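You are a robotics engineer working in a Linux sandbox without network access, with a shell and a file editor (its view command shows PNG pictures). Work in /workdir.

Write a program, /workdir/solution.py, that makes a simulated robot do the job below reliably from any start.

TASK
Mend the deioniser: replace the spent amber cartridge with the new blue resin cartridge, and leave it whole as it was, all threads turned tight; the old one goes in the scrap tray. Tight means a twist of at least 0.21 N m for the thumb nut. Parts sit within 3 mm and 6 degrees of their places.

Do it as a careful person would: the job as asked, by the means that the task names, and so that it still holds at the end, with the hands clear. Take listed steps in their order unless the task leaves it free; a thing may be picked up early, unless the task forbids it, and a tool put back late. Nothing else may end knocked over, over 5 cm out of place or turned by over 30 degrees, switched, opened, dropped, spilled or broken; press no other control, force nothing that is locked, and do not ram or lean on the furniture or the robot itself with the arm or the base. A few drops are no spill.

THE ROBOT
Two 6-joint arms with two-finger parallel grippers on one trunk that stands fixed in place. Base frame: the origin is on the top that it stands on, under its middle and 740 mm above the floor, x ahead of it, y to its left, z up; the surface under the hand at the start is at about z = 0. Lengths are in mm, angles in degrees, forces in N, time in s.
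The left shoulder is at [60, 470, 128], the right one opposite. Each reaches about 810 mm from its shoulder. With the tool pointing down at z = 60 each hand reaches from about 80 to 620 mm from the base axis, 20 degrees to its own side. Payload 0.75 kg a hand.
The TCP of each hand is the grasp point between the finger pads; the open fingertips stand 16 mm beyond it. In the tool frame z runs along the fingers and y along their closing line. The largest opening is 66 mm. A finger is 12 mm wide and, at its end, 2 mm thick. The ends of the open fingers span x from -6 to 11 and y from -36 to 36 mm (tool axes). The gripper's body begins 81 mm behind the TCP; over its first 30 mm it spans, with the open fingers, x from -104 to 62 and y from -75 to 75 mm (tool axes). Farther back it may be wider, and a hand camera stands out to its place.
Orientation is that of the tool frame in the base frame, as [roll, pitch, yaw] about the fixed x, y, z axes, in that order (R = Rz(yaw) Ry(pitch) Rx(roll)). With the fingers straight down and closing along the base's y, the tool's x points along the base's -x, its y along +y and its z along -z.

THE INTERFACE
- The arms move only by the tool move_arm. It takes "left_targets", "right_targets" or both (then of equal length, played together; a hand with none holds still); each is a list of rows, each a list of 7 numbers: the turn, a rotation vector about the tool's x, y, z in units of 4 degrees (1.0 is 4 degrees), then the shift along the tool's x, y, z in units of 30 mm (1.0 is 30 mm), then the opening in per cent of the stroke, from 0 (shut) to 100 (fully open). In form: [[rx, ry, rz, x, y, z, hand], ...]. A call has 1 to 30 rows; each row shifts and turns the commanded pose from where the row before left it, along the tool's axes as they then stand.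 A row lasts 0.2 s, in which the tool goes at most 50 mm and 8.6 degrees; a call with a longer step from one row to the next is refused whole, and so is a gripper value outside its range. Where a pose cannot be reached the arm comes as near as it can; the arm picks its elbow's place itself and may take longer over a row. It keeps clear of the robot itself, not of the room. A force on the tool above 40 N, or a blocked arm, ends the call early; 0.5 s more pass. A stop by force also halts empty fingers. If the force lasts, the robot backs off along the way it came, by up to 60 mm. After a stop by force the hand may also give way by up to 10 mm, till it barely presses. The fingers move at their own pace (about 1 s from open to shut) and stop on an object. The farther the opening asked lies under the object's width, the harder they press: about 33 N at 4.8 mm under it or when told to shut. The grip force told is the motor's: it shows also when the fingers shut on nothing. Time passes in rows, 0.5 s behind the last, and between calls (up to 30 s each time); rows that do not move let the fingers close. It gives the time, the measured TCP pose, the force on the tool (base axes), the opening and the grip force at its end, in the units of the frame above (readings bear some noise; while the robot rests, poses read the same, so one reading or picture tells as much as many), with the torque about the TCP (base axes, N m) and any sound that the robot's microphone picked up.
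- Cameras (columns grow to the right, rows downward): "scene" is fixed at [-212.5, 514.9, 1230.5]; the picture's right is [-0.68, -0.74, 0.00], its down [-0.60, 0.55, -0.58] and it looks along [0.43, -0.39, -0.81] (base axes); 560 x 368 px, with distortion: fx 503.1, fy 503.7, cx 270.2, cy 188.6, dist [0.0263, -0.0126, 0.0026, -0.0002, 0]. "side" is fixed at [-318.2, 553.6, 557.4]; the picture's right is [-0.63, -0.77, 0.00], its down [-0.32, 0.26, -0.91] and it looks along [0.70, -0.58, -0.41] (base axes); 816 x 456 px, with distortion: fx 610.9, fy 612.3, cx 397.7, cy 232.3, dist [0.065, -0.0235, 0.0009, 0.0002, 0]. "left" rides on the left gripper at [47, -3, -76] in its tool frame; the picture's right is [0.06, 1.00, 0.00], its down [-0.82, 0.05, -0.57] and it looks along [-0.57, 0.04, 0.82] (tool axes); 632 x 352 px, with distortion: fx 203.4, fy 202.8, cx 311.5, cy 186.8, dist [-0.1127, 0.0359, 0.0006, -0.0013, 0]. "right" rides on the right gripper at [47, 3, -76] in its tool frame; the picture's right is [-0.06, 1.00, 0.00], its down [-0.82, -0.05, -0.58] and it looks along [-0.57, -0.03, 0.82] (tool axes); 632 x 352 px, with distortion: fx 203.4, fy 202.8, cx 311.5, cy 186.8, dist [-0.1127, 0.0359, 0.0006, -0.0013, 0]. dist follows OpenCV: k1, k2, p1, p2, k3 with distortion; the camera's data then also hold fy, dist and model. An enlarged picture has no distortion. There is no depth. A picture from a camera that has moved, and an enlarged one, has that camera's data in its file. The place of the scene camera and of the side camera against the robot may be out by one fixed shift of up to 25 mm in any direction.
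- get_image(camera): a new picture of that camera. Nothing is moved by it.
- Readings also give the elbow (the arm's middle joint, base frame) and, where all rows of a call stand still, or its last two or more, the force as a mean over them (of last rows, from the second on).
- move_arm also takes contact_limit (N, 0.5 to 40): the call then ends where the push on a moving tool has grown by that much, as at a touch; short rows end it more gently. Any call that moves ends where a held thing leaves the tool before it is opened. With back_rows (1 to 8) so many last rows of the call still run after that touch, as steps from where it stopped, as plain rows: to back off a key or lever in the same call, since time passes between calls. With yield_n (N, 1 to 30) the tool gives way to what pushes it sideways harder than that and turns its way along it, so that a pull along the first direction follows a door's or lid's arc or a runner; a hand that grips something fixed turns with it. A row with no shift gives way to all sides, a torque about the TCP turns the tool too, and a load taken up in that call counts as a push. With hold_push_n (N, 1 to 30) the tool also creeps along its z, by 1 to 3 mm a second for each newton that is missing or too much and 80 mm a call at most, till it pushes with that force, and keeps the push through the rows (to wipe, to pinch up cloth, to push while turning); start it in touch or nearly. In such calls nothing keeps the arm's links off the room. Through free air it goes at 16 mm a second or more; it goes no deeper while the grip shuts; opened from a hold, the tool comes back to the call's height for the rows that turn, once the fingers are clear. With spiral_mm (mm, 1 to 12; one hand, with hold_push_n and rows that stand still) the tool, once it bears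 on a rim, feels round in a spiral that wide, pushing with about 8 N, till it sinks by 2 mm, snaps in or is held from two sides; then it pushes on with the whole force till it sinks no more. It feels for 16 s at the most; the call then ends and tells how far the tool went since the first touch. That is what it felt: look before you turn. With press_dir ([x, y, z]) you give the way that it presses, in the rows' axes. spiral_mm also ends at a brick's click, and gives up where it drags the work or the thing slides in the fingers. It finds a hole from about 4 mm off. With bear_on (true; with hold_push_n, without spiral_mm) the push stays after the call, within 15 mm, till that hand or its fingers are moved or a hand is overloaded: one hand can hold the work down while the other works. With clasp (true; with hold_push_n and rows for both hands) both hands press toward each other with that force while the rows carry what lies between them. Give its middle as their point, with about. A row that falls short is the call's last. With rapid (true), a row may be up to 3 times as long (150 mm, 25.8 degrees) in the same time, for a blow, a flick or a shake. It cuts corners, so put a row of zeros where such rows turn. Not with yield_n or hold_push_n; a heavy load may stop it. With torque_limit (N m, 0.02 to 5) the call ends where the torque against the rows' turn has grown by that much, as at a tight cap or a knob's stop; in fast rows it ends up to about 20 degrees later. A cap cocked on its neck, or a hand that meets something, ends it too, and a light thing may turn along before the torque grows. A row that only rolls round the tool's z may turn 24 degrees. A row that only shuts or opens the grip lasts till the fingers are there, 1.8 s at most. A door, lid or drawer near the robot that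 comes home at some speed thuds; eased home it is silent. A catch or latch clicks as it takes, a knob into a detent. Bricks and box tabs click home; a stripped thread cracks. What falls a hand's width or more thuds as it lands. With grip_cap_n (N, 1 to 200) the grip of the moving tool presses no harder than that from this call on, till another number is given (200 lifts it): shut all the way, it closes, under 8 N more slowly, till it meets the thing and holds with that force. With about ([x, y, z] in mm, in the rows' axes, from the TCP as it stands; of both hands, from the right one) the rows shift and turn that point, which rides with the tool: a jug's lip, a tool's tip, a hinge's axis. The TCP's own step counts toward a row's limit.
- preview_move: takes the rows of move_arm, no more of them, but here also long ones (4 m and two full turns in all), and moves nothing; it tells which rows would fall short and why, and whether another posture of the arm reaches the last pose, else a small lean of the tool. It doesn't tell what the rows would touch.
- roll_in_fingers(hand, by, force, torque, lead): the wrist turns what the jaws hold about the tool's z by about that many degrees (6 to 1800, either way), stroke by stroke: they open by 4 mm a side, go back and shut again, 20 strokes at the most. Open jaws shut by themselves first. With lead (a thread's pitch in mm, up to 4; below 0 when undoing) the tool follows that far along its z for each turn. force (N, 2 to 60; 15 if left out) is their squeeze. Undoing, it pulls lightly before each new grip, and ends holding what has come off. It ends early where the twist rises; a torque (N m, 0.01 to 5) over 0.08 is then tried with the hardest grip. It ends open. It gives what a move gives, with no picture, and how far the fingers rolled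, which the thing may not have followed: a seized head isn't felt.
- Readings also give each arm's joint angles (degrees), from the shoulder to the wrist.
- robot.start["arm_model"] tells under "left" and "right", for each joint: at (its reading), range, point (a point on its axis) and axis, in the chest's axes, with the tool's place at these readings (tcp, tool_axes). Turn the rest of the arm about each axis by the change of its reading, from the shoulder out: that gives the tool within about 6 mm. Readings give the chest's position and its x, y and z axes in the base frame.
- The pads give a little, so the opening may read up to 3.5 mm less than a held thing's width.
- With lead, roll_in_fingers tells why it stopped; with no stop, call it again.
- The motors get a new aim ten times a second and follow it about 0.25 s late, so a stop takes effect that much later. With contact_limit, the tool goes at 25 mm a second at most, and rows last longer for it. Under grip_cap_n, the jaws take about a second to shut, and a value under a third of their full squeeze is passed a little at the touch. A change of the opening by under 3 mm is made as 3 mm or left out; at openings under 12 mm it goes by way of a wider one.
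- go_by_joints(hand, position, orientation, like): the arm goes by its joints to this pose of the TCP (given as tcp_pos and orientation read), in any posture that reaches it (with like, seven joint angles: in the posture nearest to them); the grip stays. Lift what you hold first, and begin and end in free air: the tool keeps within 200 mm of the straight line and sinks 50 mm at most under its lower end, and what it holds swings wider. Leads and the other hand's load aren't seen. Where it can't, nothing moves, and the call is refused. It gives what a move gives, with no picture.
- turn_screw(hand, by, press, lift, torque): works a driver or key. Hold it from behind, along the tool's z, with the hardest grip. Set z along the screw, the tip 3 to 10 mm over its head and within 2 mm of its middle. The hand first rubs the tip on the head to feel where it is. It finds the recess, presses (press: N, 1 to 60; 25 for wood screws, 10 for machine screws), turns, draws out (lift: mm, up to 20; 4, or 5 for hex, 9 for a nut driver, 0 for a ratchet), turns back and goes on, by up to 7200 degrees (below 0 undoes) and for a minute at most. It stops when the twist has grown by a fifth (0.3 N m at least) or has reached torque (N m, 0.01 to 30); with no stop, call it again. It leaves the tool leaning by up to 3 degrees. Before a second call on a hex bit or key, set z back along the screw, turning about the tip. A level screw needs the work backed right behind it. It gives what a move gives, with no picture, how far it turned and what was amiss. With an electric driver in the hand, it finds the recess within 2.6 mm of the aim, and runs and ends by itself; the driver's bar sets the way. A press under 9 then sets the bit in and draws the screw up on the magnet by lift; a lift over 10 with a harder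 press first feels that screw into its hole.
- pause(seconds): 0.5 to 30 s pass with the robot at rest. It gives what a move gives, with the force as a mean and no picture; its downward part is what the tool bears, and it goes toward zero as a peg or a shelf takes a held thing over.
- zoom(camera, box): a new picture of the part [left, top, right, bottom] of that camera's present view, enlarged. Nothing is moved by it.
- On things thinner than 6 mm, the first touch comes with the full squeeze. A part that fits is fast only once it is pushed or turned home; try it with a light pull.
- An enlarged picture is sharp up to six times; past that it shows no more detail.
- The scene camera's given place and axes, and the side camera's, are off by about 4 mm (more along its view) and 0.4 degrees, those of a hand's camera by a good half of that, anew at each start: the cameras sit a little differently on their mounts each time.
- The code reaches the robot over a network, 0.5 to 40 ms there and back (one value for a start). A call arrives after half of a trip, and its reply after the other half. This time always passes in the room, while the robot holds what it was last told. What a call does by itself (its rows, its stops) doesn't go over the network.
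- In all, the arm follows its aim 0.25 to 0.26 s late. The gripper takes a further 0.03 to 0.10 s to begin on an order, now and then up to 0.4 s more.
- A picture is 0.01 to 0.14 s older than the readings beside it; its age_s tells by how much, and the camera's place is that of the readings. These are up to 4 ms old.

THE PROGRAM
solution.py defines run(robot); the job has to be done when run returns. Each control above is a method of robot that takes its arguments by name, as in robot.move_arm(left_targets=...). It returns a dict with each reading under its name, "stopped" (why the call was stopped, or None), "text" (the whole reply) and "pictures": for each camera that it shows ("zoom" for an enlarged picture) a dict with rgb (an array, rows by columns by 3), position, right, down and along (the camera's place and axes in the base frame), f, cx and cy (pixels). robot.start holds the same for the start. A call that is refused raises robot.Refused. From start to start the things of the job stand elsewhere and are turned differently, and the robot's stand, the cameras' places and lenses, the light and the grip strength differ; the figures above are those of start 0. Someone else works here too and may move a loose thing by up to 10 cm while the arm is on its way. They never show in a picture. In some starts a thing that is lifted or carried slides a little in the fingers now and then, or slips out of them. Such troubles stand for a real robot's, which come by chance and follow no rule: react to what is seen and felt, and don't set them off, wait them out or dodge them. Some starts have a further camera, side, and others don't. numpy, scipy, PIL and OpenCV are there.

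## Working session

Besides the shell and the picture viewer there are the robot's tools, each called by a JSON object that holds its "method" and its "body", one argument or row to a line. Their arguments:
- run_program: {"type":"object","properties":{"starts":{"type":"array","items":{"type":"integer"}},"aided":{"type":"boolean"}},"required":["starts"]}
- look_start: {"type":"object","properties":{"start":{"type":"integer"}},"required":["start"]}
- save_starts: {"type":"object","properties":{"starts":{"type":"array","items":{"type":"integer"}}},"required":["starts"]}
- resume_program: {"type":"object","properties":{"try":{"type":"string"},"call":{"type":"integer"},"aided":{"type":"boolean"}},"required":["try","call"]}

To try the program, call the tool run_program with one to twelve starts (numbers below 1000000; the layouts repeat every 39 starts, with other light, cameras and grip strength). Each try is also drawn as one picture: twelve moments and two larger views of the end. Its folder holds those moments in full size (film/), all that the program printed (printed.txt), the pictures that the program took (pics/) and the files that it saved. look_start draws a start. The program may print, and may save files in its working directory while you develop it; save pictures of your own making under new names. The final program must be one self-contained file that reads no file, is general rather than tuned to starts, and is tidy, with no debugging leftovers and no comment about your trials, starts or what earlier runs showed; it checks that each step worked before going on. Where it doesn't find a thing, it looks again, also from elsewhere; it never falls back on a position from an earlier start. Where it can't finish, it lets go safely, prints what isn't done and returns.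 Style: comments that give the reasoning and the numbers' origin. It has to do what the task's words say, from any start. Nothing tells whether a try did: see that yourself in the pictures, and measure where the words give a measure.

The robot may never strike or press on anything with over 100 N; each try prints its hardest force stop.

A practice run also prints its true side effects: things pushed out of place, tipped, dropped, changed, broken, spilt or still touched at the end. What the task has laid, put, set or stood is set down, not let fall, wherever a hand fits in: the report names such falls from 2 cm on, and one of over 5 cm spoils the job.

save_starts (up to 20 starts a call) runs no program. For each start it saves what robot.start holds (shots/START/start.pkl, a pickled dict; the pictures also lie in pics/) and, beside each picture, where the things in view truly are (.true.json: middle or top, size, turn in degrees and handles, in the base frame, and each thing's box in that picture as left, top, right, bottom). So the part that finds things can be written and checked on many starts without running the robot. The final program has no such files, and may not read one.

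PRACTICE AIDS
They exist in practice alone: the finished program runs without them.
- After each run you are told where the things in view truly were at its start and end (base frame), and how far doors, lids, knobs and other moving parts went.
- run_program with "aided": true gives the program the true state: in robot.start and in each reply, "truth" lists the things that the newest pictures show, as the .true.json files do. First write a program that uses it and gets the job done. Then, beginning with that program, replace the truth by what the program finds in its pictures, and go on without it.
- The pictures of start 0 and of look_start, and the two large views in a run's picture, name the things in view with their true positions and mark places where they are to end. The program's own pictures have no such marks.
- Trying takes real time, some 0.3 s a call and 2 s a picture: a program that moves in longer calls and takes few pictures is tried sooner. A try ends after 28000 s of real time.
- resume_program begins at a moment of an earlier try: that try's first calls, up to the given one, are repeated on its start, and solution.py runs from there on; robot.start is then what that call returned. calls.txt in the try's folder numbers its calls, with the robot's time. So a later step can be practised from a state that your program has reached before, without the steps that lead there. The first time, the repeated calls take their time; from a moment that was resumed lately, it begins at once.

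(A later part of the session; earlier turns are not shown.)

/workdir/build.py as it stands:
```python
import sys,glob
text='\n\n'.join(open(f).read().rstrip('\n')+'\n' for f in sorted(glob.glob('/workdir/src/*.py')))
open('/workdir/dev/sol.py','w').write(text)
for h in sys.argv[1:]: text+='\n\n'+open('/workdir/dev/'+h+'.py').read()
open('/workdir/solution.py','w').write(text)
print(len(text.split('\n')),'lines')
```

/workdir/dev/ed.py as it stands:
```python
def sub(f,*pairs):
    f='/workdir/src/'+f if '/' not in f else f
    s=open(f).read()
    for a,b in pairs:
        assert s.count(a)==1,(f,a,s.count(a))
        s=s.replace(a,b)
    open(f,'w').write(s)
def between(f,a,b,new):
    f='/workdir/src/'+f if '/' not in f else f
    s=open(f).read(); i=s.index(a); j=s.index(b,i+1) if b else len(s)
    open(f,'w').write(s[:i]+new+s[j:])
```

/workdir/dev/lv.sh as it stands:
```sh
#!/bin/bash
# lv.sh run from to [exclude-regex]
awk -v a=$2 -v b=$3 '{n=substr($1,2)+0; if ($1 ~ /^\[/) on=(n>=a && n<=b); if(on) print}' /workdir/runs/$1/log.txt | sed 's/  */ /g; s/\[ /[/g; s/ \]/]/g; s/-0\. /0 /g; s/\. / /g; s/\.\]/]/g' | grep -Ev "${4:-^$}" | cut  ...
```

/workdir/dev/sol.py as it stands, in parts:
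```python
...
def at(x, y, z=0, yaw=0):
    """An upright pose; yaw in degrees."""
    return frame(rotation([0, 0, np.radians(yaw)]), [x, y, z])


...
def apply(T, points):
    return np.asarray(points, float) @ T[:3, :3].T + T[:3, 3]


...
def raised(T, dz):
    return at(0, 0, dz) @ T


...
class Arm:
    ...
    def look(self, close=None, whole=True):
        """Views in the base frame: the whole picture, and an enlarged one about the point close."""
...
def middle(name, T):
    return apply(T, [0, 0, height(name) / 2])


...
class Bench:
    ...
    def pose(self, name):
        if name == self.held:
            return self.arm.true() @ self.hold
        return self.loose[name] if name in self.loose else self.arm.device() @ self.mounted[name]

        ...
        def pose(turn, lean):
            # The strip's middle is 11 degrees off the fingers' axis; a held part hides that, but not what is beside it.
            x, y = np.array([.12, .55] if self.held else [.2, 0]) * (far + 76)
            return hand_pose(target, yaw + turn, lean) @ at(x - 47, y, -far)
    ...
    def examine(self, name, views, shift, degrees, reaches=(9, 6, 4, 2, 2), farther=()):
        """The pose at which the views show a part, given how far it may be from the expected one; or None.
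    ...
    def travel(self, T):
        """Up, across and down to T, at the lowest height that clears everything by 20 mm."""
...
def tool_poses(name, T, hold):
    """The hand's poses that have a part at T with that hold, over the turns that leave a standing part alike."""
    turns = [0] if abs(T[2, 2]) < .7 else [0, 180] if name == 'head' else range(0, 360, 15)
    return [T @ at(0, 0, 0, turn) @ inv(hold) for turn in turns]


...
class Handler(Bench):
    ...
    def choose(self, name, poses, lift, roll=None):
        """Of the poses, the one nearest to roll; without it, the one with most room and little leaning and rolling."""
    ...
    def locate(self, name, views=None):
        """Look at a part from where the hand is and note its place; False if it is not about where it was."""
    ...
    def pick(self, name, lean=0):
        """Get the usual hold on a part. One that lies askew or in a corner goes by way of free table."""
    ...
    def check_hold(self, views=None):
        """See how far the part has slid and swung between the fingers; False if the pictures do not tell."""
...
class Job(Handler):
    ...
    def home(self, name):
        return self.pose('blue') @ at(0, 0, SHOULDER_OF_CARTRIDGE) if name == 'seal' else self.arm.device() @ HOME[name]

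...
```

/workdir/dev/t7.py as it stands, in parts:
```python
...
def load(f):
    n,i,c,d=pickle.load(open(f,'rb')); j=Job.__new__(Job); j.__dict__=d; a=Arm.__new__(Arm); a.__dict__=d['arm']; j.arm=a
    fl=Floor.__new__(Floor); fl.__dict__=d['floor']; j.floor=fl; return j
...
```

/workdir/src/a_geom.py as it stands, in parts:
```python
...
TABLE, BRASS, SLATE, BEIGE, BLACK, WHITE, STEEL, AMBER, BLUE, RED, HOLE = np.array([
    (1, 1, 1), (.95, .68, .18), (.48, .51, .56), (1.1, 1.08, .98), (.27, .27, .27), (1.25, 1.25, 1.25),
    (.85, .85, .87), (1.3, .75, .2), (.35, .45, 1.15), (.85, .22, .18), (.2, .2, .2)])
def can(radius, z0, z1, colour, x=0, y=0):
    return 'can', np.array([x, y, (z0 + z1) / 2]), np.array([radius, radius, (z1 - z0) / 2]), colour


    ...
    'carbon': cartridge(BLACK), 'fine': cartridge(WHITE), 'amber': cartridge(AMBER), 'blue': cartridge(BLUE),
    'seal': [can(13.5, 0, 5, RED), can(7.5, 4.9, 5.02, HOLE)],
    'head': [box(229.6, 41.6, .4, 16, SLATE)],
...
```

```bash
cd /workdir; dev/lv.sh 041_start25 270 345 | head -90; dev/lv.sh 041_start27 100 175 "roll|grip" | head -70
```

```text
[270] plunge 13.4 of 13.9 n4 Fz 1.6 z 20.8
[273] == STEP 6 move_seal
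[274] travel [221.5 148.5 144.4] roll -9 r 359 err [-0.4 2.9 0 0.3 0 -0.3]
[277] sight [0.2 0.1 0 0 0 0.1] sc 0.92/970 True 
[277] ex seal [0.3 0 0 0 0 0] sc 0.89/126 
[279] settle True 1 [-0.5 -0.5 -0.2] [-0.2 0.2 0.1]
[282] plunge 8.1 of 8.7 n3 Fz 2.2 z 111.6
[284] grip 0 18 w 27.2 16.1 dev [3.9 2.4 111.6]
[286] ex seal [0.1 0.1 0 0 0 0] sc 0.75/86 
[288] ex seal [0.3 0.1 -3.2 0.3 0.2 0] sc 0.78/140 
[288] hold seal [4.1 0.4 22.9] [-0.4 0.4] True
[289] travel [275.7 391.4 122.9] roll -9 r 229 err [1.4 -0.8 -1.9 0.5 0 -0.3]
[291] ex seal [0 0 0.1 0.3 0.5 -0] sc 0.72/178 
[291] hold seal [4.1 0.3 22.8] [-1 0.4] True
[291] ex blue [5.9 -2.9 0 0 -0.2 0] sc 0.73/195 
[294] settle True 2 [-0.2 -0.3 0.2] [-0.3 0.1 -0.2]
[299] plunge 12.0 of 11.9 n5 Fz 6.0 z 99.8
[302] plunge 1.5 of 9.9 n2 Fz 13.8 z 97.3
[302] press_home 4.5
[307] ex blue [0.5 -0.2 0 -0.1 -0.2 0] sc 0.66/229 
[307] ex seal [1.7 -0.6 3.3 0.2 1.2 -0] sc 0.41/77 
[307] XX Traceback (most recent call last):
 File "solution.py", line 1766, in g
 try: f(*a)
 ~^^^^
 File "solution.py", line 1473, in move_seal
 raise Trouble('the seal is not on the blue cartridge')
<run_path>.Trouble: the seal is not on the blue cartridge
[308] TRUTH deioniser [219 152 67] y-87 t0| carbon ca [217 210 64] y-87 t0| cartridge [217 210 95] y-87 t0| blue resi [280 390 42] y61 t0| cartridge [281 389 81] y-41 t27
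[312] travel [285.2 387.1 122.4] roll -9 r 240 err [-0.7 0.8 -0.4 -0.1 0.4 -0.3]
[315] ex seal [3.3 -1.4 0 0 0 0] sc 0.46/85 of 9 first 0.46 total None
[316] travel [224 410 222] roll 0 r 174 err [-2.2 1.1 1.2 0.1 0.1 -0.5]
[317] search seal []
[318] travel [292.7 328.1 222] roll 131 r 272 err [-0.6 -0.7 -1.9 -0.3 0.5 0.5]
[319] search seal []
[321] travel [329.3 428.6 222] roll -131 r 272 err [-0.7 1.2 0.3 0.5 0.2 0]
[322] search seal []
[323] travel [230 340 300] roll 22 r 214 err [0 1 0.2 0.3 0 0.1]
[324] search seal []
[325] travel [230 340 300] roll 22 r 214 err [0.1 1 -0.1 0 -0.3 0]
[326] search seal []
[327] travel [250 120 300] roll 71 r 398 err [1.9 -1.6 -0.2 -0.1 0 -0.1]
[328] search seal []
[329] travel [250 120 300] roll 71 r 398 err [-2.3 -0.3 -1.3 0 0.3 -0.2]
[330] search seal []
[331] travel [220 60 300] roll 8 r 440 err [-0.6 -1 -2.6 0.3 -0.3 -0.6]
[332] search seal []
[333] travel [300 200 300] roll 28 r 361 err [1.1 -0.5 -1.5 0.3 0.3 0.1]
[334] search seal []
[335] travel [340 380 300] roll 37 r 294 err [-1.4 1 0.2 0.3 -0.2 0.2]
[336] search seal []
[337] travel [300 260 300] roll -108 r 319 err [-0.8 0.9 2.1 -0.3 -0.1 -0.4]
[338] search seal []
[338] XX Traceback (most recent call last):
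 File "solution.py", line 1766, in g
 try: f(*a)
 ~^^^^
 File "solution.py", line 1468, in move_seal
 self.pick('seal')
 ~~~~~~~~~^^^^^^^^
 File "solution.py", line 1285, in pick
 self.lift(name, lean)
 ~~~~~~~~~^^^^^^^^^^^^
 File "solution.py", line 1269, in lift
 self.approach(name, lean)
 ~~~~~~~~~~~~~^^^^^^^^^^^^
 File "solution.py", line 1238, in approach
 self.seek(name)
 ~~~~~~~~~^^^^^^
 File "solution.py", line 1696, in g
 n=ST['tap'].n; r=f(self,*a,**k); after(self,r,ST['tap'].n-n,*a,**k); return r
 ~^^^^^^^^^^^^^
 File "solution.py", line 1203, in seek
 raise Trouble(f'the {name} was not found again')
<run_path>.Trouble: the seal was not found again
[339] TRUTH deioniser [219 152 67] y-87 t0| carbon ca [217 210 64] y-87 t0| cartridge [217 210 95] y-87 t0| blue resi [280 390 42] y61 t0| cartridge [281 389 81] y-41 t27
[343] travel [280.2 385.7 122.4] roll -99 r 235 err [-0.7 -1.7 -1.1 0 0 -0.6]
[106] plunge 5.3 of -6.0 n2 Fz -0.5 z 156.4
[108] ex nut 1 [-0.2 -0.2 2.1 0 -0.1 0] sc 0.80/98 
[108] hold nut 1 [1 0.4 18.4] [-1.3 -1.4] True
[109] !! stopped in row 6 (left hand): the held thing left the tool; the commanded pose is now the measured one ['heard: thud, thud, thud', 'stopped in row 6 (left hand):
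[109] XX self.set_down(self.spot(self.held, self.hold, lean, keep))
 ~~~~~~~~~~~~~^^^^^^^^^^^^^^^^^^^^^^^^^^^^^^^^^^^^^^^^^^^^^
 File "solution.py", line 1350, in set_down
 self.travel(raised(goal, lift))
 ~~~~~~~~~~~^^^^^^^^^^^^^^^^^^^^
 File "solution.py", line 1696, in g
 n=ST['tap'].n; r=f(self,*a,**k); after(self,r,ST['tap'].n-n,*a,**k); return r
 ~^^^^^^^^^^^^^
 File "solution.py", line 1038, in travel
 arm.follow(self.way(a, up) + across + self.way(over, b) or [T])
 ~~~~~~~~~~^^^^^^^^^^^^^^^^^^^^^^^^^^^^^^^^^^^^^^^^^^^^^^^^^^^^^
 File "solution.py", line 713, in follow
 self.send(aims, free, ways[-1] * steady)
 ~~~~~~~~~^^^^^^^^^^^^^^^^^^^^^^^^^^^^^^^
 File "solution.py", line 693, in send
 raise Trouble(stopped)
<run_path>.Trouble: stopped in row 6 (left hand): the held thing left the tool; the commanded pose is now the measured one

[110] TRUTH deioniser [354 353 67] y-87 t0| carbon ca [351 411 64] y-87 t0| blue resi [257 314 42] y50 t0| fine filt [357 295 64] y-87 t0| deioniser [354 353 105] y-87 t0
[111] !! None ['heard: thud']
[116] search nut 1 [(array([239.5, 45.7]), 120)]
[119] search nut 1 []
[122] search nut 1 []
[125] search nut 1 [(array([572.7, -26.3]), 120), (array([577.5, -44.2]), 60)]
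[127] search nut 1 [(array([624.2, 99.3]), -119)]
[129] search nut 1 []
[131] search nut 1 [(array([646.7, 178.6]), 0), (array([626.3, 171.1]), 30)]
[133] search nut 1 [(array([602.2, 179.8]), -29), (array([620.9, 175.7]), 0)]
[135] search nut 1 [(array([653 , 176.6]), 0), (array([645.8, 175.4]), 0)]
[137] search nut 1 [(array([637 , 128.7]), 0), (array([617.4, 124.4]), 29)]
[139] search nut 1 [(array([613.8, 84]), -152), (array([596.5, 72.6]), 29)]
[141] search nut 1 []
[148] ex nut 1 [1.1 -2.2 0 0 0 0.1] sc 0.11/19 of 9 first 0.00 total None
[150] search nut 1 [(array([624.1, 105.6]), 150), (array([570.8, 150.9]), 150)]
[152] search nut 1 []
[155] search nut 1 []
[157] search nut 1 [(array([633.3, 82.4]), 0), (array([630.8, 93.9]), -151)]
[159] search nut 1 [(array([655.9, 72.6]), 0), (array([651.1, 85.2]), -151)]
[161] search nut 1 [(array([647.2, 178.2]), 0), (array([640.2, 177.2]), 0)]
[163] search nut 1 [(array([619.8, 174.5]), 0), (array([601.5, 179.2]), -29)]
[165] search nut 1 [(array([645.8, 176]), 0), (array([650.9, 175.8]), -180)]
[167] search nut 1 [(array([638.9, 129]), 0), (array([633.4, 130.1]), 0)]
[169] search nut 1 [(array([614.2, 84.3]), -152), (array([597.1, 72.9]), 29)]
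[171] search nut 1 []
[171] XX Traceback (most recent call last):
 File "solution.py", line 1766, in g
 try: f(*a)
 ~^^^^
 File "solution.py", line 1552, in take_off
 self.pick(name)
 ~~~~~~~~~^^^^^^
 File "solution.py", line 1285, in pick
 self.lift(name, lean)
 ~~~~~~~~~^^^^^^^^^^^^
 File "solution.py", line 1269, in lift
 self.approach(name, lean)
 ~~~~~~~~~~~~~^^^^^^^^^^^^
 File "solution.py", line 1238, in approach
 self.seek(name)
 ~~~~~~~~~^^^^^^
 File "solution.py", line 1696, in g
 n=ST['tap'].n; r=f(self,*a,**k); after(self,r,ST['tap'].n-n,*a,**k); return r
 ~^^^^^^^^^^^^^
 File "solution.py", line 1203, in seek
 raise Trouble(f'the {name} was not found again')
<run_path>.Trouble: the nut 1 was not found again
```

View /workdir/runs/041_start27/film.png

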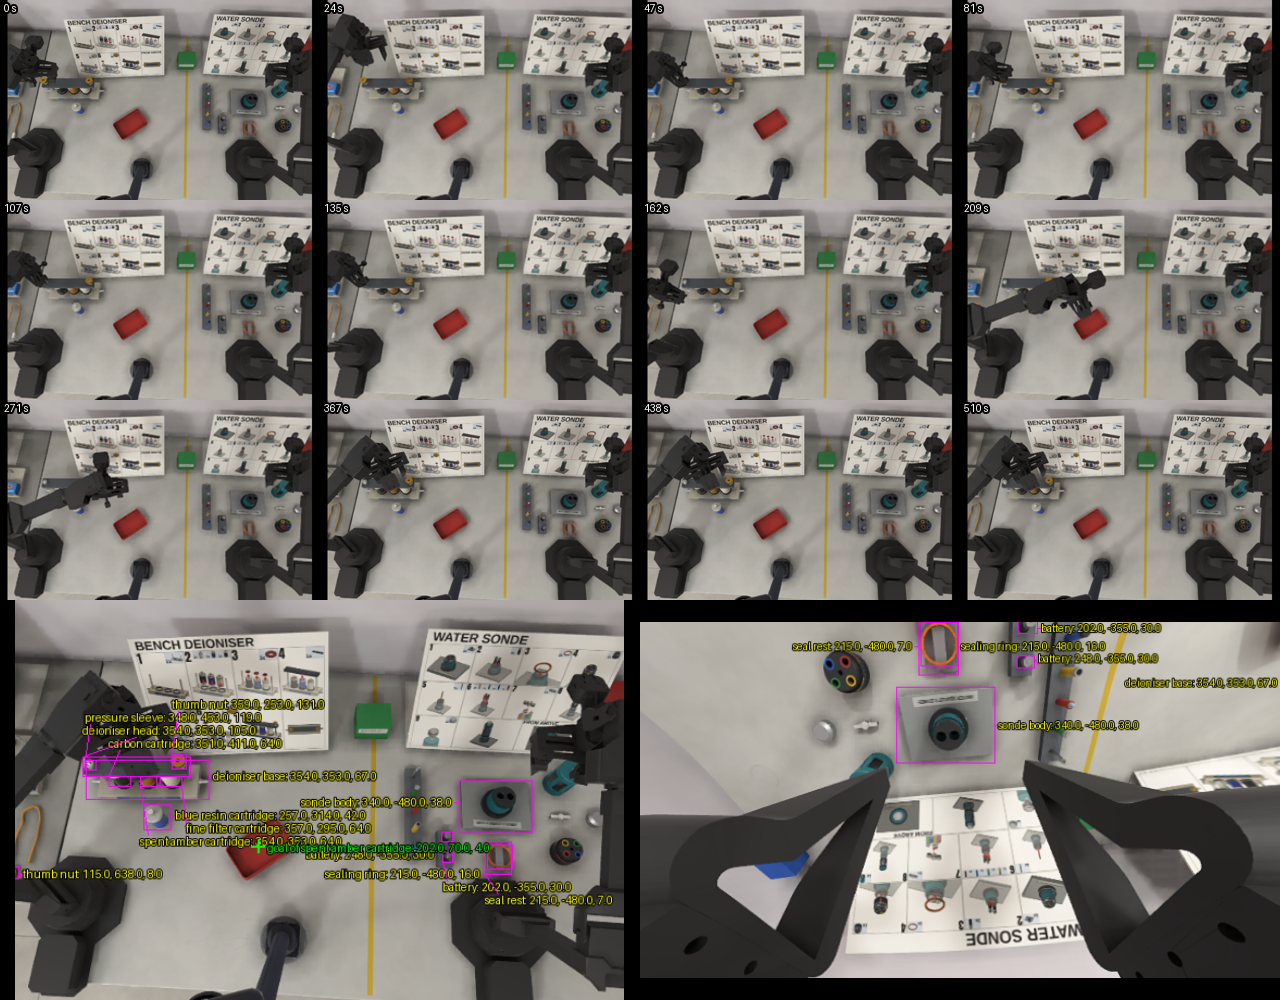

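```bash
cd /workdir; grep -h "hold seal\|grip 0 18" runs/0[3-4]*/log.txt | sed 's/  */ /g' | cut -c1-90 | tail -50; ls runs/041_start25/pics | tail -60 | tr '\n' ' '; sed -n 283,310p runs/041_start25/calls.txt | cut -c1-150
```

```text
[284] grip 0 18 w 26.4 16.5 dev [ 3.9 2. 111.2]
[287] hold seal [ 4.6 0.2 17.2] [0.4 0.2]
[290] hold seal [ 4.8 0.2 16.8] [-0. 0.2]
[303] hold seal [ 4.6 0.2 18. ] [-3.8 0.2]
[315] hold seal [ 4.2 0.2 18.6] [-6.7 0.2]
[329] hold seal [ 4.1 0.3 18.3] [-7.7 0.2]
[288] grip 0 18 w 26.5 15.8 dev [ 5.1 -1.3 111.2]
[291] hold seal [ 5.9 0.1 19.6] [-0.5 -0.6]
[294] hold seal [ 6.2 0.3 19.4] [-1.1 -0.6]
[299] hold seal [ 7. 0.4 17.3] [-0.5 -0.6]
[295] grip 0 18 w 26.4 16.1 dev [ 4.4 -2.5 110.4]
[298] hold seal [ 5. -0.1 17.1] [-0.1 0.3]
[301] hold seal [ 5. -0.2 16.5] [-0.4 0.3]
[306] hold seal [ 5.1 -0. 16.5] [-0.9 0.3]
[324] hold seal [ 5.1 0. 16.5] [-2.1 0.3]
[337] hold seal [ 5.3 -0.1 16.8] [-3.7 0.3]
[288] grip 0 18 w 26.5 15.9 dev [ 4.8 0.1 110.9]
[292] hold seal [ 4.7 0.3 20. ] [-0.2 0.2]
[295] hold seal [ 4.8 0.2 20.9] [-0.4 0.1]
[294] grip 0 18 w 26.5 15.7 dev [ 2.5 1.4 110.5]
[298] hold seal [ 2.8 0.4 18.2] [0.2 0.1]
[301] hold seal [ 2.8 0.7 19.4] [0.7 0.2]
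[300] grip 0 18 w 26.9 15.6 dev [ 2.3 1.2 111.6]
[304] hold seal [ 1.3 -0.2 22.7] [1.3 0.1]
[307] hold seal [ 1.3 -0.3 22.8] [0.5 0.1]
[299] grip 0 18 w 26.4 15.2 dev [ 2.7 -4.1 110.8]
[303] hold seal [ 3.9 -0.1 21. ] [-1. -0.1]
[306] hold seal [ 3.9 0. 21.7] [-1.6 -0. ]
[289] grip 0 18 w 26.5 16.4 dev [ 1.8 2.2 110.3]
[293] hold seal [ 2.5 0.4 18.5] [ 1. -0.4] True
[296] hold seal [ 2.5 0.6 20.6] [ 0.5 -0.4] True
[310] hold seal [ 2.5 0.4 22.1] [-0.2 -0.4] True
[296] grip 0 18 w 27.1 15.9 dev [ 4.6 2.1 111.2]
[300] hold seal [ 5.3 -0.2 21.4] [-1.5 0. ] True
[303] hold seal [ 5.1 -0.4 17.5] [-1. -0.] True
[312] hold seal [ 5.1 -0.1 19.1] [-0.7 0.1] True
[299] grip 0 18 w 26.6 15.7 dev [ 3.6 2.6 110.8]
[303] hold seal [ 3.7 -0.1 21.9] [-0.5 0.1] True
[306] hold seal [ 3.7 -0.2 22. ] [-1.1 0.1] True
[284] grip 0 18 w 27.2 16.1 dev [ 3.9 2.4 111.6]
[288] hold seal [ 4.1 0.4 22.9] [-0.4 0.4] True
[291] hold seal [ 4.1 0.3 22.8] [-1. 0.4] True
[351] grip 0 18 w 24.5 15.8 dev [-228.3 69.9 88.9]
[355] hold seal [ 3.7 0.2 18.8] [-0.4 0.3] False
[358] hold seal [ 3.7 0.2 18.8] [-0.4 0.3] False
[365] hold seal [ 3.7 0.2 18.8] [-0.4 0.3] False
[372] hold seal [ 3.7 0.2 18.8] [-0.4 0.3] False
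[379] hold seal [ 3.7 0.2 18.8] [-0.4 0.3] False
354_left.json 354_left.png 355_zoom.json 355_zoom.png 357_left.json 357_left.png 359_left.json 359_left.png 363_left.json 363_left.png 365_left.json 365_left.png 367_left.json 367_left.png 369_left.json 369_left.png 371_left.json 371_left.png 373_left.json 373_left.png 375_left.json 375_left.png 377_left.json 377_left.png 380_left.json 380_left.png 381_scene.json 381_scene.png 387_left.json 387_left.png 388_zoom.json 388_zoom.png 395_zoom.json 395_zoom.png 397_zoom.json 397_zoom.png 399_left.json 399_left.png 400_zoom.json 400_zoom.png 401_scene.json 401_scene.png 406_left.json 406_left.png 407_zoom.json 407_zoom.png 408_scene.json 408_scene.png 413_left.json 413_left.png 414_zoom.json 414_zoom.png 415_scene.json 415_scene.png 420_left.json 420_left.png 421_zoom.json 421_zoom.png 422_scene.json 422_scene.png 283 402.4 s move_arm
284 404.1 s move_arm
285 404.9 s move_arm
286 404.9 s zoom
287 406.9 s move_arm
288 406.9 s zoom
289 410.4 s move_arm
290 410.5 s get_image
291 410.5 s zoom
292 411.9 s move_arm
293 413.2 s move_arm
294 414.6 s move_arm
295 415.5 s move_arm
296 416.4 s move_arm
297 417.4 s move_arm
298 418.3 s move_arm
299 419.3 s move_arm
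300 420.0 s move_arm
301 420.9 s move_arm
302 421.9 s move_arm
303 422.6 s move_arm
304 424.8 s move_arm
305 426.1 s move_arm
306 426.2 s get_image
307 426.2 s zoom
308 426.5 s get_image
309 427.3 s move_arm
310 428.6 s move_arm
```

```bash
cd /workdir; ls runs/041_start25/pics | grep png | awk -F_ '$1>305 && $1<352' | tr '\n' ' '; cd runs/041_start25/pics; python /workdir/grid.py /workdir/v/g.png 3 520 $(ls | grep 'zoom.png' | awk -F_ '$1>305 && $1<356'); cat /workdir/grid.py
```

```text
315_left.png 316_zoom.png 325_zoom.png 328_zoom.png 330_left.png 331_zoom.png 346_left.png 347_zoom.png 348_scene.png import sys,cv2,numpy as np
# grid.py out ncols cellw files...
out=sys.argv[1]; n=int(sys.argv[2]); w=int(sys.argv[3]); fs=sys.argv[4:]
ims=[]
for f in fs:
    im=cv2.imread(f); im=cv2.resize(im,(w,int(im.shape[0]*w/im.shape[1])),interpolation=cv2.INTER_AREA if w<im.shape[1] else cv2.INTER_CUBIC)
    cv2.putText(im,'/'.join(f.split('/')[-3::2])[-34:],(3,14),0,0.45,(0,0,255),1); ims.append(im)
h=max(i.shape[0] for i in ims)
ims=[np.vstack([i,np.zeros((h-i.shape[0],w,3),np.uint8)]) for i in ims]
while len(ims)%n: ims.append(np.zeros_like(ims[0]))
cv2.imwrite(out,np.vstack([np.hstack(ims[i:i+n]) for i in range(0,len(ims),n)]))
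```

View /workdir/v/g.png

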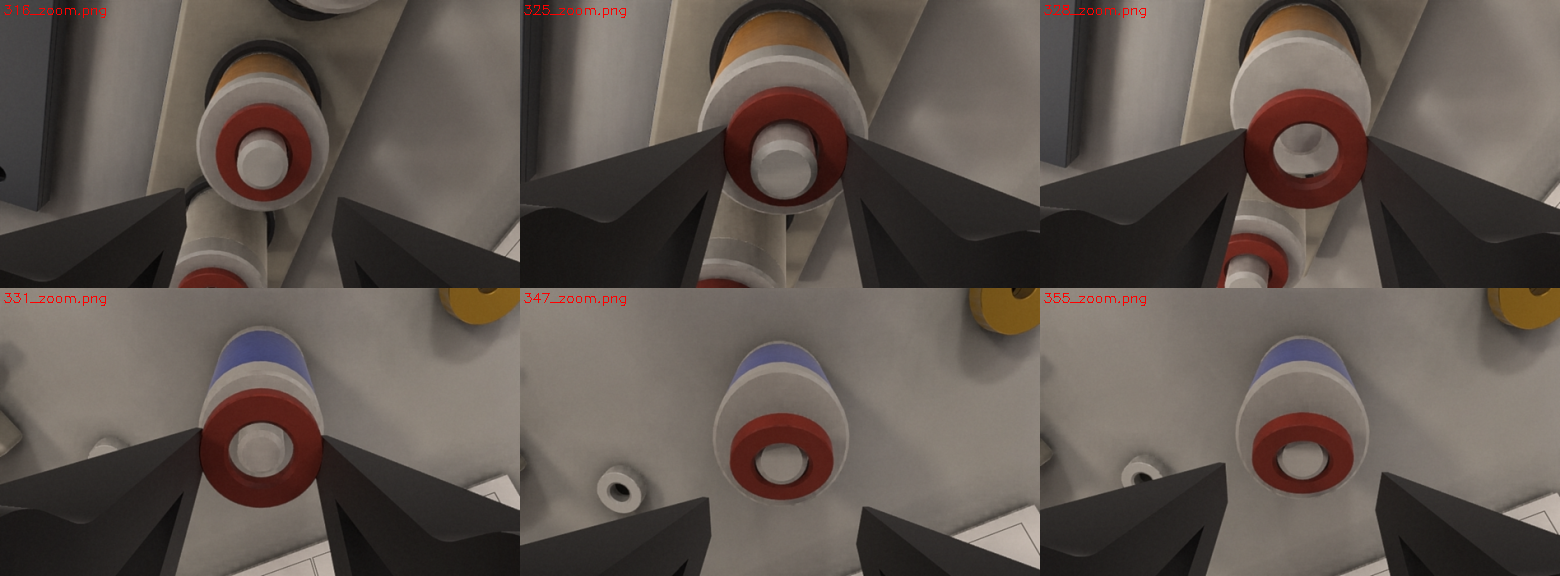

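```bash
cd /workdir; python - <<'E'
import glob,pickle
for f in sorted(glob.glob('runs/0[3-9]*/step06.pkl')):
    n,i,c,d=pickle.load(open(f,'rb')); print(f.split('/')[1],n,end=' | ')
E
grep -h TRUTH runs/041_start25/log.txt | head -1 | cut -c1-900
cat > dev/x4.py <<'E'
def truth(name,near=None):
    c=[np.array(t.get('centre',t.get('top')),float) for t in ST['tap'].last.get('truth',[]) if name in t['name']]
    return None if not c else c[0] if near is None else min(c,key=lambda p:norm(p-near))
def extra(job):
    arm=job.arm
    job.pick('seal'); H1=None
    rows=[]
    for roll in (0,60,-60,120,-120):
        T=job.choose('seal',tool_poses('seal',raised(job.home('seal'),7),job.hold),25,roll)
        job.travel(raised(T,23)@at(4,0))
        views=arm.look(job.pose('seal')[:3,3]); job.check_hold(views)
        ts,tb=truth('cartridge seal',job.pose('seal')[:3,3]),truth('blue')
        job.locate('blue',views)
        R=arm.true()[:3,:3]; S=middle('seal',job.pose('seal')); out=[]
        true=tb+[0,0,42]-ts
        for sh,dg in (([5,5,.5],[.3,.3,4]),([5,5,.5],[1.5,1.5,4]),([5,5,2.5],[.3,.3,4]),([5,5,2.5],[1.5,1.5,4])):
            B=job.examine('blue',views,sh,dg)
            if B is None: out.append('None'); continue
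            top=apply(B,[0,0,84])
            out.append(str(R.T@(top-S-true)))
        out.append('cur '+str(R.T@(apply(job.pose('blue'),[0,0,84])-S-true)))
        print(roll,'hold',job.hold[:3,3],'seal err',R.T@(S-ts),*out)
E
echo '{"draw":1,"resume":"041_start25/step06.pkl","last":6}' > dev/cfg.json; python build.py h x4
```

```text
035_start1 274 | 035_start3 277 | 035_start5 284 | 037_start10 283 | 037_start19 286 | 037_start5 288 | 038_start16 286 | 040_start10 278 | 040_start23 286 | 040_start27 287 | 041_start25 273 | [308] TRUTH deioniser [219. 152.  67.] y-87 t0| carbon ca [217. 210.  64.] y-87 t0| cartridge [217. 210.  95.] y-87 t0| blue resi [280. 390.  42.] y61 t0| cartridge [281. 389.  81.] y-41 t27| fine filt [222.  95.  64.] y-87 t0| cartridge [222.  95.  95.] y-88 t0| deioniser [107. 172.   8.] y90 t0| pressure  [ 35. 220.   5.] y16 t0| pressure  [284. 305.   5.] y-59 t0| thumb nut [ 36. 137.   8.] y85 t0| thumb nut [283. 483.   8.] y14 t0| spent amb [220. 153.  64.] y-87 t0| spent tra [ 276. -123.    4.] y-82 tNone| leaflet [474. 270. 133.] y-90 t0| sonde bod [ 340. -480.   38.] y-90 t0|
1797 lines
```

{"method": "resume_program", "body": {
  "try": "041_start25",
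  "call": 273,
  "aided": true
}}

```text
start 25: the program ran to its end; ended at 436 s after 29 calls; force stops 0; side effects: di seal1 is still touched; picture: runs/042_start25/film.png
truly, at the start (base frame, mm): deioniser base middle [219.0, 152.0, 67.0], turned -87.0 degrees; carbon cartridge middle [217.0, 210.0, 64.0], turned -87.0 degrees; blue resin cartridge middle [280.0, 390.0, 42.0], turned 61.0 degrees; fine filter cartridge middle [222.0, 94.0, 64.0], turned -87.0 degrees; deioniser head middle [219.0, 152.0, 105.0], turned -87.0 degrees; pressure sleeve middle [215.0, 252.0, 118.0], turned -87.0 degrees; pressure sleeve middle [224.0, 52.0, 118.0], turned -87.0 degrees; thumb nut middle [215.0, 252.0, 131.0], turned -87.0 degrees; thumb nut middle [224.0, 52.0, 131.0], turned -87.0 degrees; spent amber cartridge middle [219.0, 152.0, 64.0], turned -87.0 degrees; spent tray top [276.0, -123.0, 4.0], turned -82.0 degrees; sonde body middle [340.0, -480.0, 38.0], turned -90.0 degrees; sealing ring middle [215.0, -480.0, 16.0], turned -90.0 degrees; battery middle [248.0, -355.0, 30.0], turned -90.0 degrees; leaflet middle [474.0, 270.0, 133.0], turned -90.0 degrees; seal rest middle [215.0, -480.0, 7.0], turned -90.0 degrees
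truly, at the end (base frame, mm): deioniser base middle [219.0, 152.0, 67.0], turned -87.0 degrees; carbon cartridge middle [217.0, 210.0, 64.0], turned -87.0 degrees; cartridge seal middle [217.0, 210.0, 95.0], turned -87.0 degrees; blue resin cartridge middle [280.0, 390.0, 42.0], turned 61.0 degrees; cartridge seal middle [283.0, 390.0, 109.0], turned -148.0 degrees; fine filter cartridge middle [222.0, 95.0, 64.0], turned -87.0 degrees; cartridge seal middle [222.0, 95.0, 95.0], turned -88.0 degrees; deioniser head middle [107.0, 172.0, 8.0], turned 90.0 degrees; pressure sleeve middle [35.0, 220.0, 5.0], turned 16.0 degrees; pressure sleeve middle [284.0, 305.0, 5.0], turned -59.0 degrees; thumb nut middle [36.0, 137.0, 8.0], turned 85.0 degrees; thumb nut middle [283.0, 483.0, 8.0], turned 14.0 degrees; spent amber cartridge middle [220.0, 153.0, 64.0], turned -87.0 degrees; spent tray top [276.0, -123.0, 4.0], turned -82.0 degrees; leaflet middle [474.0, 270.0, 133.0], turned -90.0 degrees; hose coupling middle [122.0, 600.0, 6.0], turned -90.0 degrees
0 hold [ 1.4  0.4 22.9] seal err [-2.5  0.2  3.7] [ 0.6 -0.5 -3.7] [ 0.8 -0.5 -3.7] [ 0.4 -0.5 -2.8] [ 0.7 -0.5 -3.4] cur [ 0.3 -0.5 -3.7]
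60 hold [ 1.4  0.2 23. ] seal err [-1.5 -1.3  4.1] [ 0.8 -0.5 -4. ] [ 0.9 -0.4 -4.1] [ 0.8 -0.5 -4.2] [ 1.  -0.4 -4.5] cur [ 0.6 -0.6 -4. ]
-60 hold [ 1.5  0.6 23.4] seal err [-2.4  1.   4. ] [ 1.2  0.6 -4. ] [ 1.4  0.6 -4. ] [ 1.2  0.7 -3.9] [ 1.4  0.5 -4.3] cur [ 0.9  0.7 -4. ]
120 hold [ 1.5  0.2 25.1] seal err [-1.  -1.1  6. ] [ 2.5 -0.2 -6.1] [ 2.6 -0.  -6.1] [ 2.5 -0.2 -6. ] [ 2.6 -0.  -6.1] cur [ 2.4 -0.3 -6.1]
-120 hold [ 1.5  0.7 24.8] seal err [-1.1  1.1  6. ] [ 1.7  1.2 -6. ] [ 1.8  1.1 -6. ] [ 1.7  1.2 -6.2] [ 1.9  1.1 -6.3] cur [ 1.5  1.4 -6. ]
real 36 s cpu 8
```

```bash
cd /workdir; dev/lv.sh 042_start25 273 296; cd runs/042_start25; ls *exseal*; python /workdir/grid.py /workdir/v/g.png 2 800 $(ls *exseal* | head -4)
```

```text
[274] travel [221.5 148.5 144.4] roll -9 r 359 err [-0.7 3.2 0 -0.1 0.1 -0.1]
[277] sight [0.2 0.1 0 0 0 0.1] sc 0.92/990 True 
[277] ex seal [0.3 0 0 0 0 0] sc 0.88/126 
[278] settle True 0 [0.1 -0.3 -0.1] [-0.1 0.1 0.2]
[280] plunge 9.0 of 8.6 n2 Fz 0.0 z 110.7
[282] grip 0 18 w 27.2 15.9 dev [1.9 0.9 111.5]
[284] ex seal [0.3 -0.4 0 0 0 0] sc 0.75/79 
[286] ex seal [0.2 0.1 -3.3 0.2 0.1 0] sc 0.72/123 
[286] hold seal [1.4 0.4 22.7] [-0.1 0.3] True
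[287] travel [273.3 392 122.7] roll 4 r 227 err [1.7 0.1 0 0.7 0.2 -0.3]
[289] ex seal [0 0 -0.2 0.1 0.6 -0] sc 0.78/184 
[289] hold seal [1.4 0.4 22.9] [-0.7 0.3] True
[289] ex blue [5.9 -2.7 0 0 -0.2 -0] sc 0.82/220 
[289] ex blue [-0.1 0 0 -0.1 -0.2 0] sc 0.82/220 
[289] ex blue [-0.1 0 0 -0.2 -0.5 0] sc 0.85/229 
[289] ex blue [0.1 0 -0.9 0 -0.2 0] sc 0.84/224 
[289] ex blue [0 0 -0.3 -0.2 -0.4 0] sc 0.85/228 
[290] travel [280.4 386.7 122.8] roll 65 r 235 err [-1.5 2.8 -2.7 0.6 0.4 0]
[292] ex seal [0.2 -0.1 -0.2 -0.4 0.4 -0] sc 0.78/186 
[292] hold seal [1.4 0.2 23] [-1.3 0.3] True
[292] ex blue [-0.2 0.1 0 0 -0.1 -0] sc 0.79/224 
[292] ex blue [-0.1 0 0 0 -0.1 -0] sc 0.79/224 
[292] ex blue [-0.1 0 0 0 -0.4 -0] sc 0.79/224 
[292] ex blue [-0.1 -0.1 0.1 0 -0.1 0] sc 0.79/223 
[292] ex blue [-0.1 -0.1 0.4 0 -0.4 -0] sc 0.78/221 
[293] travel [280.9 392.2 123] roll -55 r 234 err [0.8 3.2 -1 0.6 0.1 -0.1]
[295] ex seal [0.4 0.1 -0.3 0.5 0.2 0] sc 0.75/181 
[295] hold seal [1.5 0.6 23.4] [-1.9 0.4] True
[295] ex blue [0 -0.2 0 -0.2 -0.1 0] sc 0.76/219 
[295] ex blue [-0.1 0.1 0 -0.2 -0.1 -0] sc 0.77/220 
[295] ex blue [0 0 0 -0.5 -0.4 0] sc 0.78/227 
[295] ex blue [-0.1 0.1 0 -0.2 -0.1 -0] sc 0.77/221 
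[295] ex blue [0 0.1 0.3 -0.5 -0.4 -0] sc 0.79/229 
[296] travel [283.6 386 123.2] roll 125 r 239 err [0.7 0.7 -0.3 0.3 -0.3 0.1]
f0277_exseal.jpg
f0284_exseal.jpg
f0286_exseal.jpg
f0289_exseal.jpg
f0292_exseal.jpg
f0295_exseal.jpg
f0298_exseal.jpg
f0302_exseal.jpg
```

View /workdir/v/g.png

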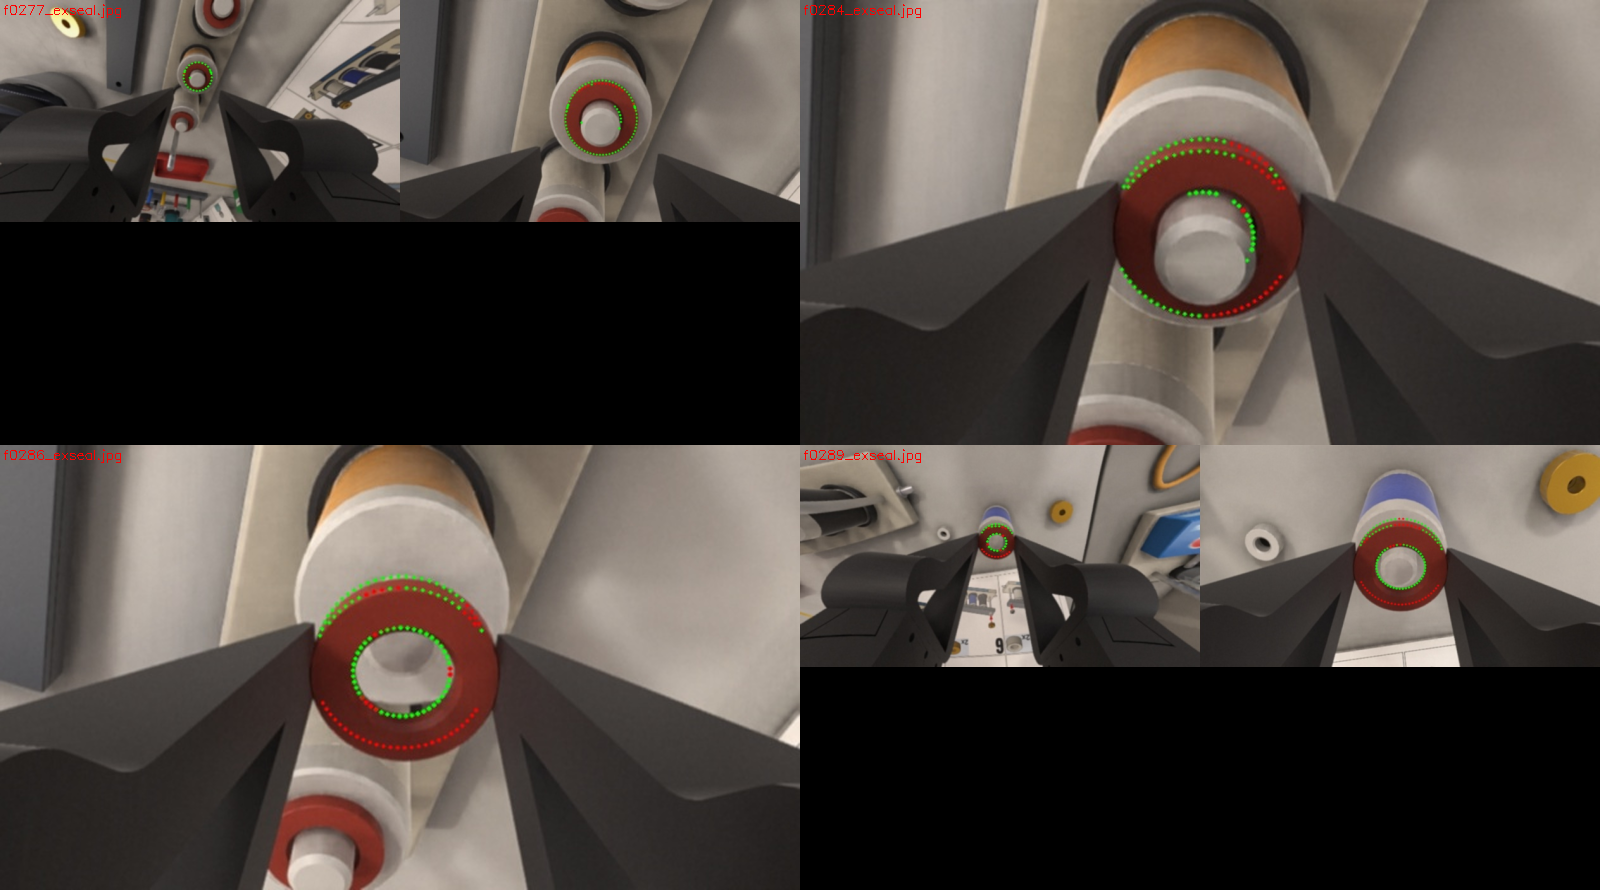

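```bash
cd /workdir; cat > dev/ov.py <<'E'
# ov.py run from to: zoom pictures of a run
import sys,glob,os
r,a,b=sys.argv[1],int(sys.argv[2]),int(sys.argv[3])
print(*[f for f in sorted(glob.glob(f'/workdir/runs/{r}/pics/*{sys.argv[4] if len(sys.argv)>4 else "zoom"}.png')) if a<=int(os.path.basename(f).split('_')[0])<=b])
E
grep -h "hold sleeve\|hold nut" runs/040_start10/log.txt runs/040_start23/log.txt runs/041_start25/log.txt runs/037_start19/log.txt| sed 's/  */ /g' | cut -c1-60 | paste - - - | cut -c1-190; python dev/ov.py 041_start25 200 275 | tr ' ' '\n' | sed 's/.*pics.//' | tr '\n' ' '; python grid.py v/g.png 3 520 $(python dev/ov.py 041_start25 220 262)
```

```text
[109] hold nut 1 [ 2.4 0.3 17.7] [-0.5 -0.4] True	[112] hold nut 1 [ 2.5 0.5 16.7] [-0.7 -0.2] True	[203] hold nut 2 [ 0.8 -0.1 20.2] [0.2 3.1] True
[206] hold nut 2 [ 0.8 0.3 17.9] [0.1 3.2] True	[223] hold sleeve 1 [ 1.8 0.4 19.6] [0.3 0.1] True	[225] hold sleeve 1 [ 1.8 0.5 19.6] [0.2 0.2] True
[246] hold sleeve 2 [ 3.2 0.4 18.7] [ 0.2 -0.3] True	[248] hold sleeve 2 [ 3.2 0.6 18.7] [-0. -0.3] True	[466] hold sleeve 1 [ 4.8 0.2 18.7] [-0.1 0.5] True
[469] hold sleeve 1 [ 4.9 0.3 20. ] [-0. 0.5] True	[511] hold sleeve 2 [ 2.9 0.5 20.1] [-0. -0.3] True	[514] hold sleeve 2 [ 2.9 0.7 20.8] [-0.1 -0.2] True
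[550] hold nut 1 [ 1.3 0.6 18.4] [-0.7 -0. ] True	[554] hold nut 1 [ 1.3 0.6 19.8] [-0.4 0. ] True	[649] hold nut 2 [ 0.3 0.3 19.8] [-0.1 0.2] True
[652] hold nut 2 [ 0.4 0.2 20.1] [-0.8 0.1] True	[108] hold nut 1 [-1.9 -0.2 23.4] [1.3 0.8] True	[110] hold nut 1 [-1.9 -0.3 23.5] [1.1 0.8] True
[203] hold nut 2 [-2.1 -0.2 20.1] [ 1.4 -0.2] True	[205] hold nut 2 [-2.1 -0.3 20.3] [ 1.4 -0.2] True	[225] hold sleeve 1 [ 2.2 -0.2 20.7] [-0. 0.1] True
[227] hold sleeve 1 [ 2.2 -0.3 20.6] [-0.3 0.1] True	[245] hold sleeve 2 [ 4.7 -0.1 19.9] [-0.2 0.1] True	[248] hold sleeve 2 [ 4.7 -0.2 21.6] [-0.1 0. ] True
[447] hold sleeve 1 [ 0.9 -0. 21.7] [ 0.8 -0.2] True	[450] hold sleeve 1 [ 1. -0.1 21.3] [ 0.5 -0.3] True	[483] hold sleeve 2 [ 3.8 -0.3 18.8] [-0.7 0.6] True
[486] hold sleeve 2 [ 3.8 -0.3 19.6] [-1. 0.6] True	[519] hold nut 1 [ 0.5 -0.5 20.7] [-0.2 0.1] True	[522] hold nut 1 [ 0.4 -0.5 20.3] [0. 0.1] True
[532] hold nut 1 [ 0.4 -0.5 22.4] [0.5 0.1] True	[624] hold nut 2 [-2.3 -0.7 21.6] [0.1 0.2] True	[628] hold nut 2 [-2.4 -0.8 20.2] [-0. 0.1] True
[639] hold nut 2 [-2.4 -0.7 20.7] [0.1 0.2] True	[657] hold nut 2 [-2.4 -0.7 20.9] [-0.1 0.2] True	[666] hold nut 2 [-2.4 -0.7 21.2] [-0.1 0.3] True
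[675] hold nut 2 [-2.4 -0.8 21.6] [-0.1 0.3] True	[686] hold nut 2 [-2.4 -0.7 21.7] [-0.1 0.3] True	[696] hold nut 2 [-2.5 -0.7 22. ] [0.1 0.3] True
[708] hold nut 2 [-2.5 -0.5 23.3] [0.1 0.4] True	[717] hold nut 2 [-2.5 -0.7 22.8] [-0.1 0.3] True	[106] hold nut 1 [-0.2 -0.1 19.6] [ 0.3 -0.8] True
[108] hold nut 1 [-0.2 0. 18.9] [ 0.2 -0.7] True	[197] hold nut 2 [-0.4 -0. 20.5] [-0.6 -1.3] True	[200] hold nut 2 [-0.3 0.3 20.1] [-0.7 -1.2] True
[219] hold sleeve 1 [ 3.1 0.3 20. ] [ 0.2 -0. ] True	[221] hold sleeve 1 [ 3.1 0.3 19.5] [ 0.1 -0. ] True	[240] hold sleeve 2 [ 4.3 -0. 19.1] [-0.5 -0.1] True
[242] hold sleeve 2 [ 4.4 -0. 19.6] [-1. -0.1] True	[109] hold nut 1 [-1.7 0.2 18.2] [ 4.1 -0.8]	[111] hold nut 1 [-1.5 0.2 19.2] [ 3.1 -0.8]
[200] hold nut 2 [-0.2 0.1 19. ] [2.7 1.9]	[202] hold nut 2 [-0.2 0. 18.2] [2.1 1.9]	[229] hold sleeve 1 [ 6.4 0.3 19.5] [-0.2 -0. ]
[232] hold sleeve 1 [ 6.4 0.2 21. ] [-0.2 -0.1]	[252] hold sleeve 2 [ 3.8 -0.3 19. ] [-0.2 0.3]	[254] hold sleeve 2 [ 3.8 -0.2 19.7] [-0.2 0.3]
[438] hold sleeve 1 [ 4.6 -0.2 20.4] [-0.9 0.5]	[441] hold sleeve 1 [ 4.6 -0.4 21.3] [-0.8 0.5]	[467] hold sleeve 2 [-1.3 -0. 21.2] [1.2 0.4]
[470] hold sleeve 2 [-1.2 -0.1 20.9] [0.6 0.4]	[505] hold nut 1 [ 0.3 -0.3 21. ] [ 1.2 -0. ]	[508] hold nut 1 [ 0.3 0.1 20.3] [1.3 0.2]
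[602] hold nut 2 [ 0.5 -0.2 21.6] [-1.6 -0.1]	[606] hold nut 2 [ 0.5 0.1 22.7] [-1.6 -0. ]	
230_zoom.png 234_zoom.png 244_zoom.png 252_zoom.png 254_zoom.png 256_zoom.png 267_zoom.png 275_zoom.png 
```

View /workdir/v/g.png

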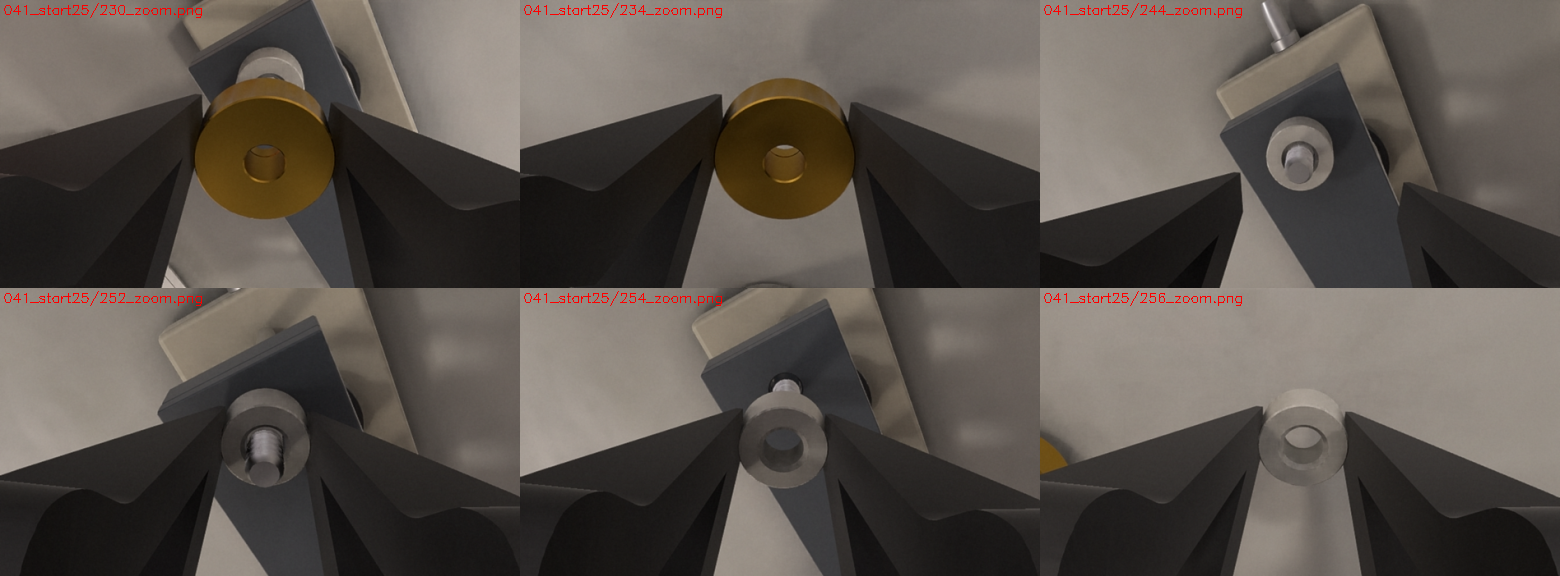

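```bash
cd /workdir; python - <<'E'
import sys; sys.path.insert(0,'dev')
from ed import *
sub('a_geom.py',("""    'seal': [can(13.5, 0, 5, RED), can(7.5, 4.9, 5.02, HOLE)],""","""    'seal': [can(13.5, 0, 5, RED)],  # what shows through its bore would mislead, so that is left out"""))
E
python build.py h x4
```

```text
1797 lines
```

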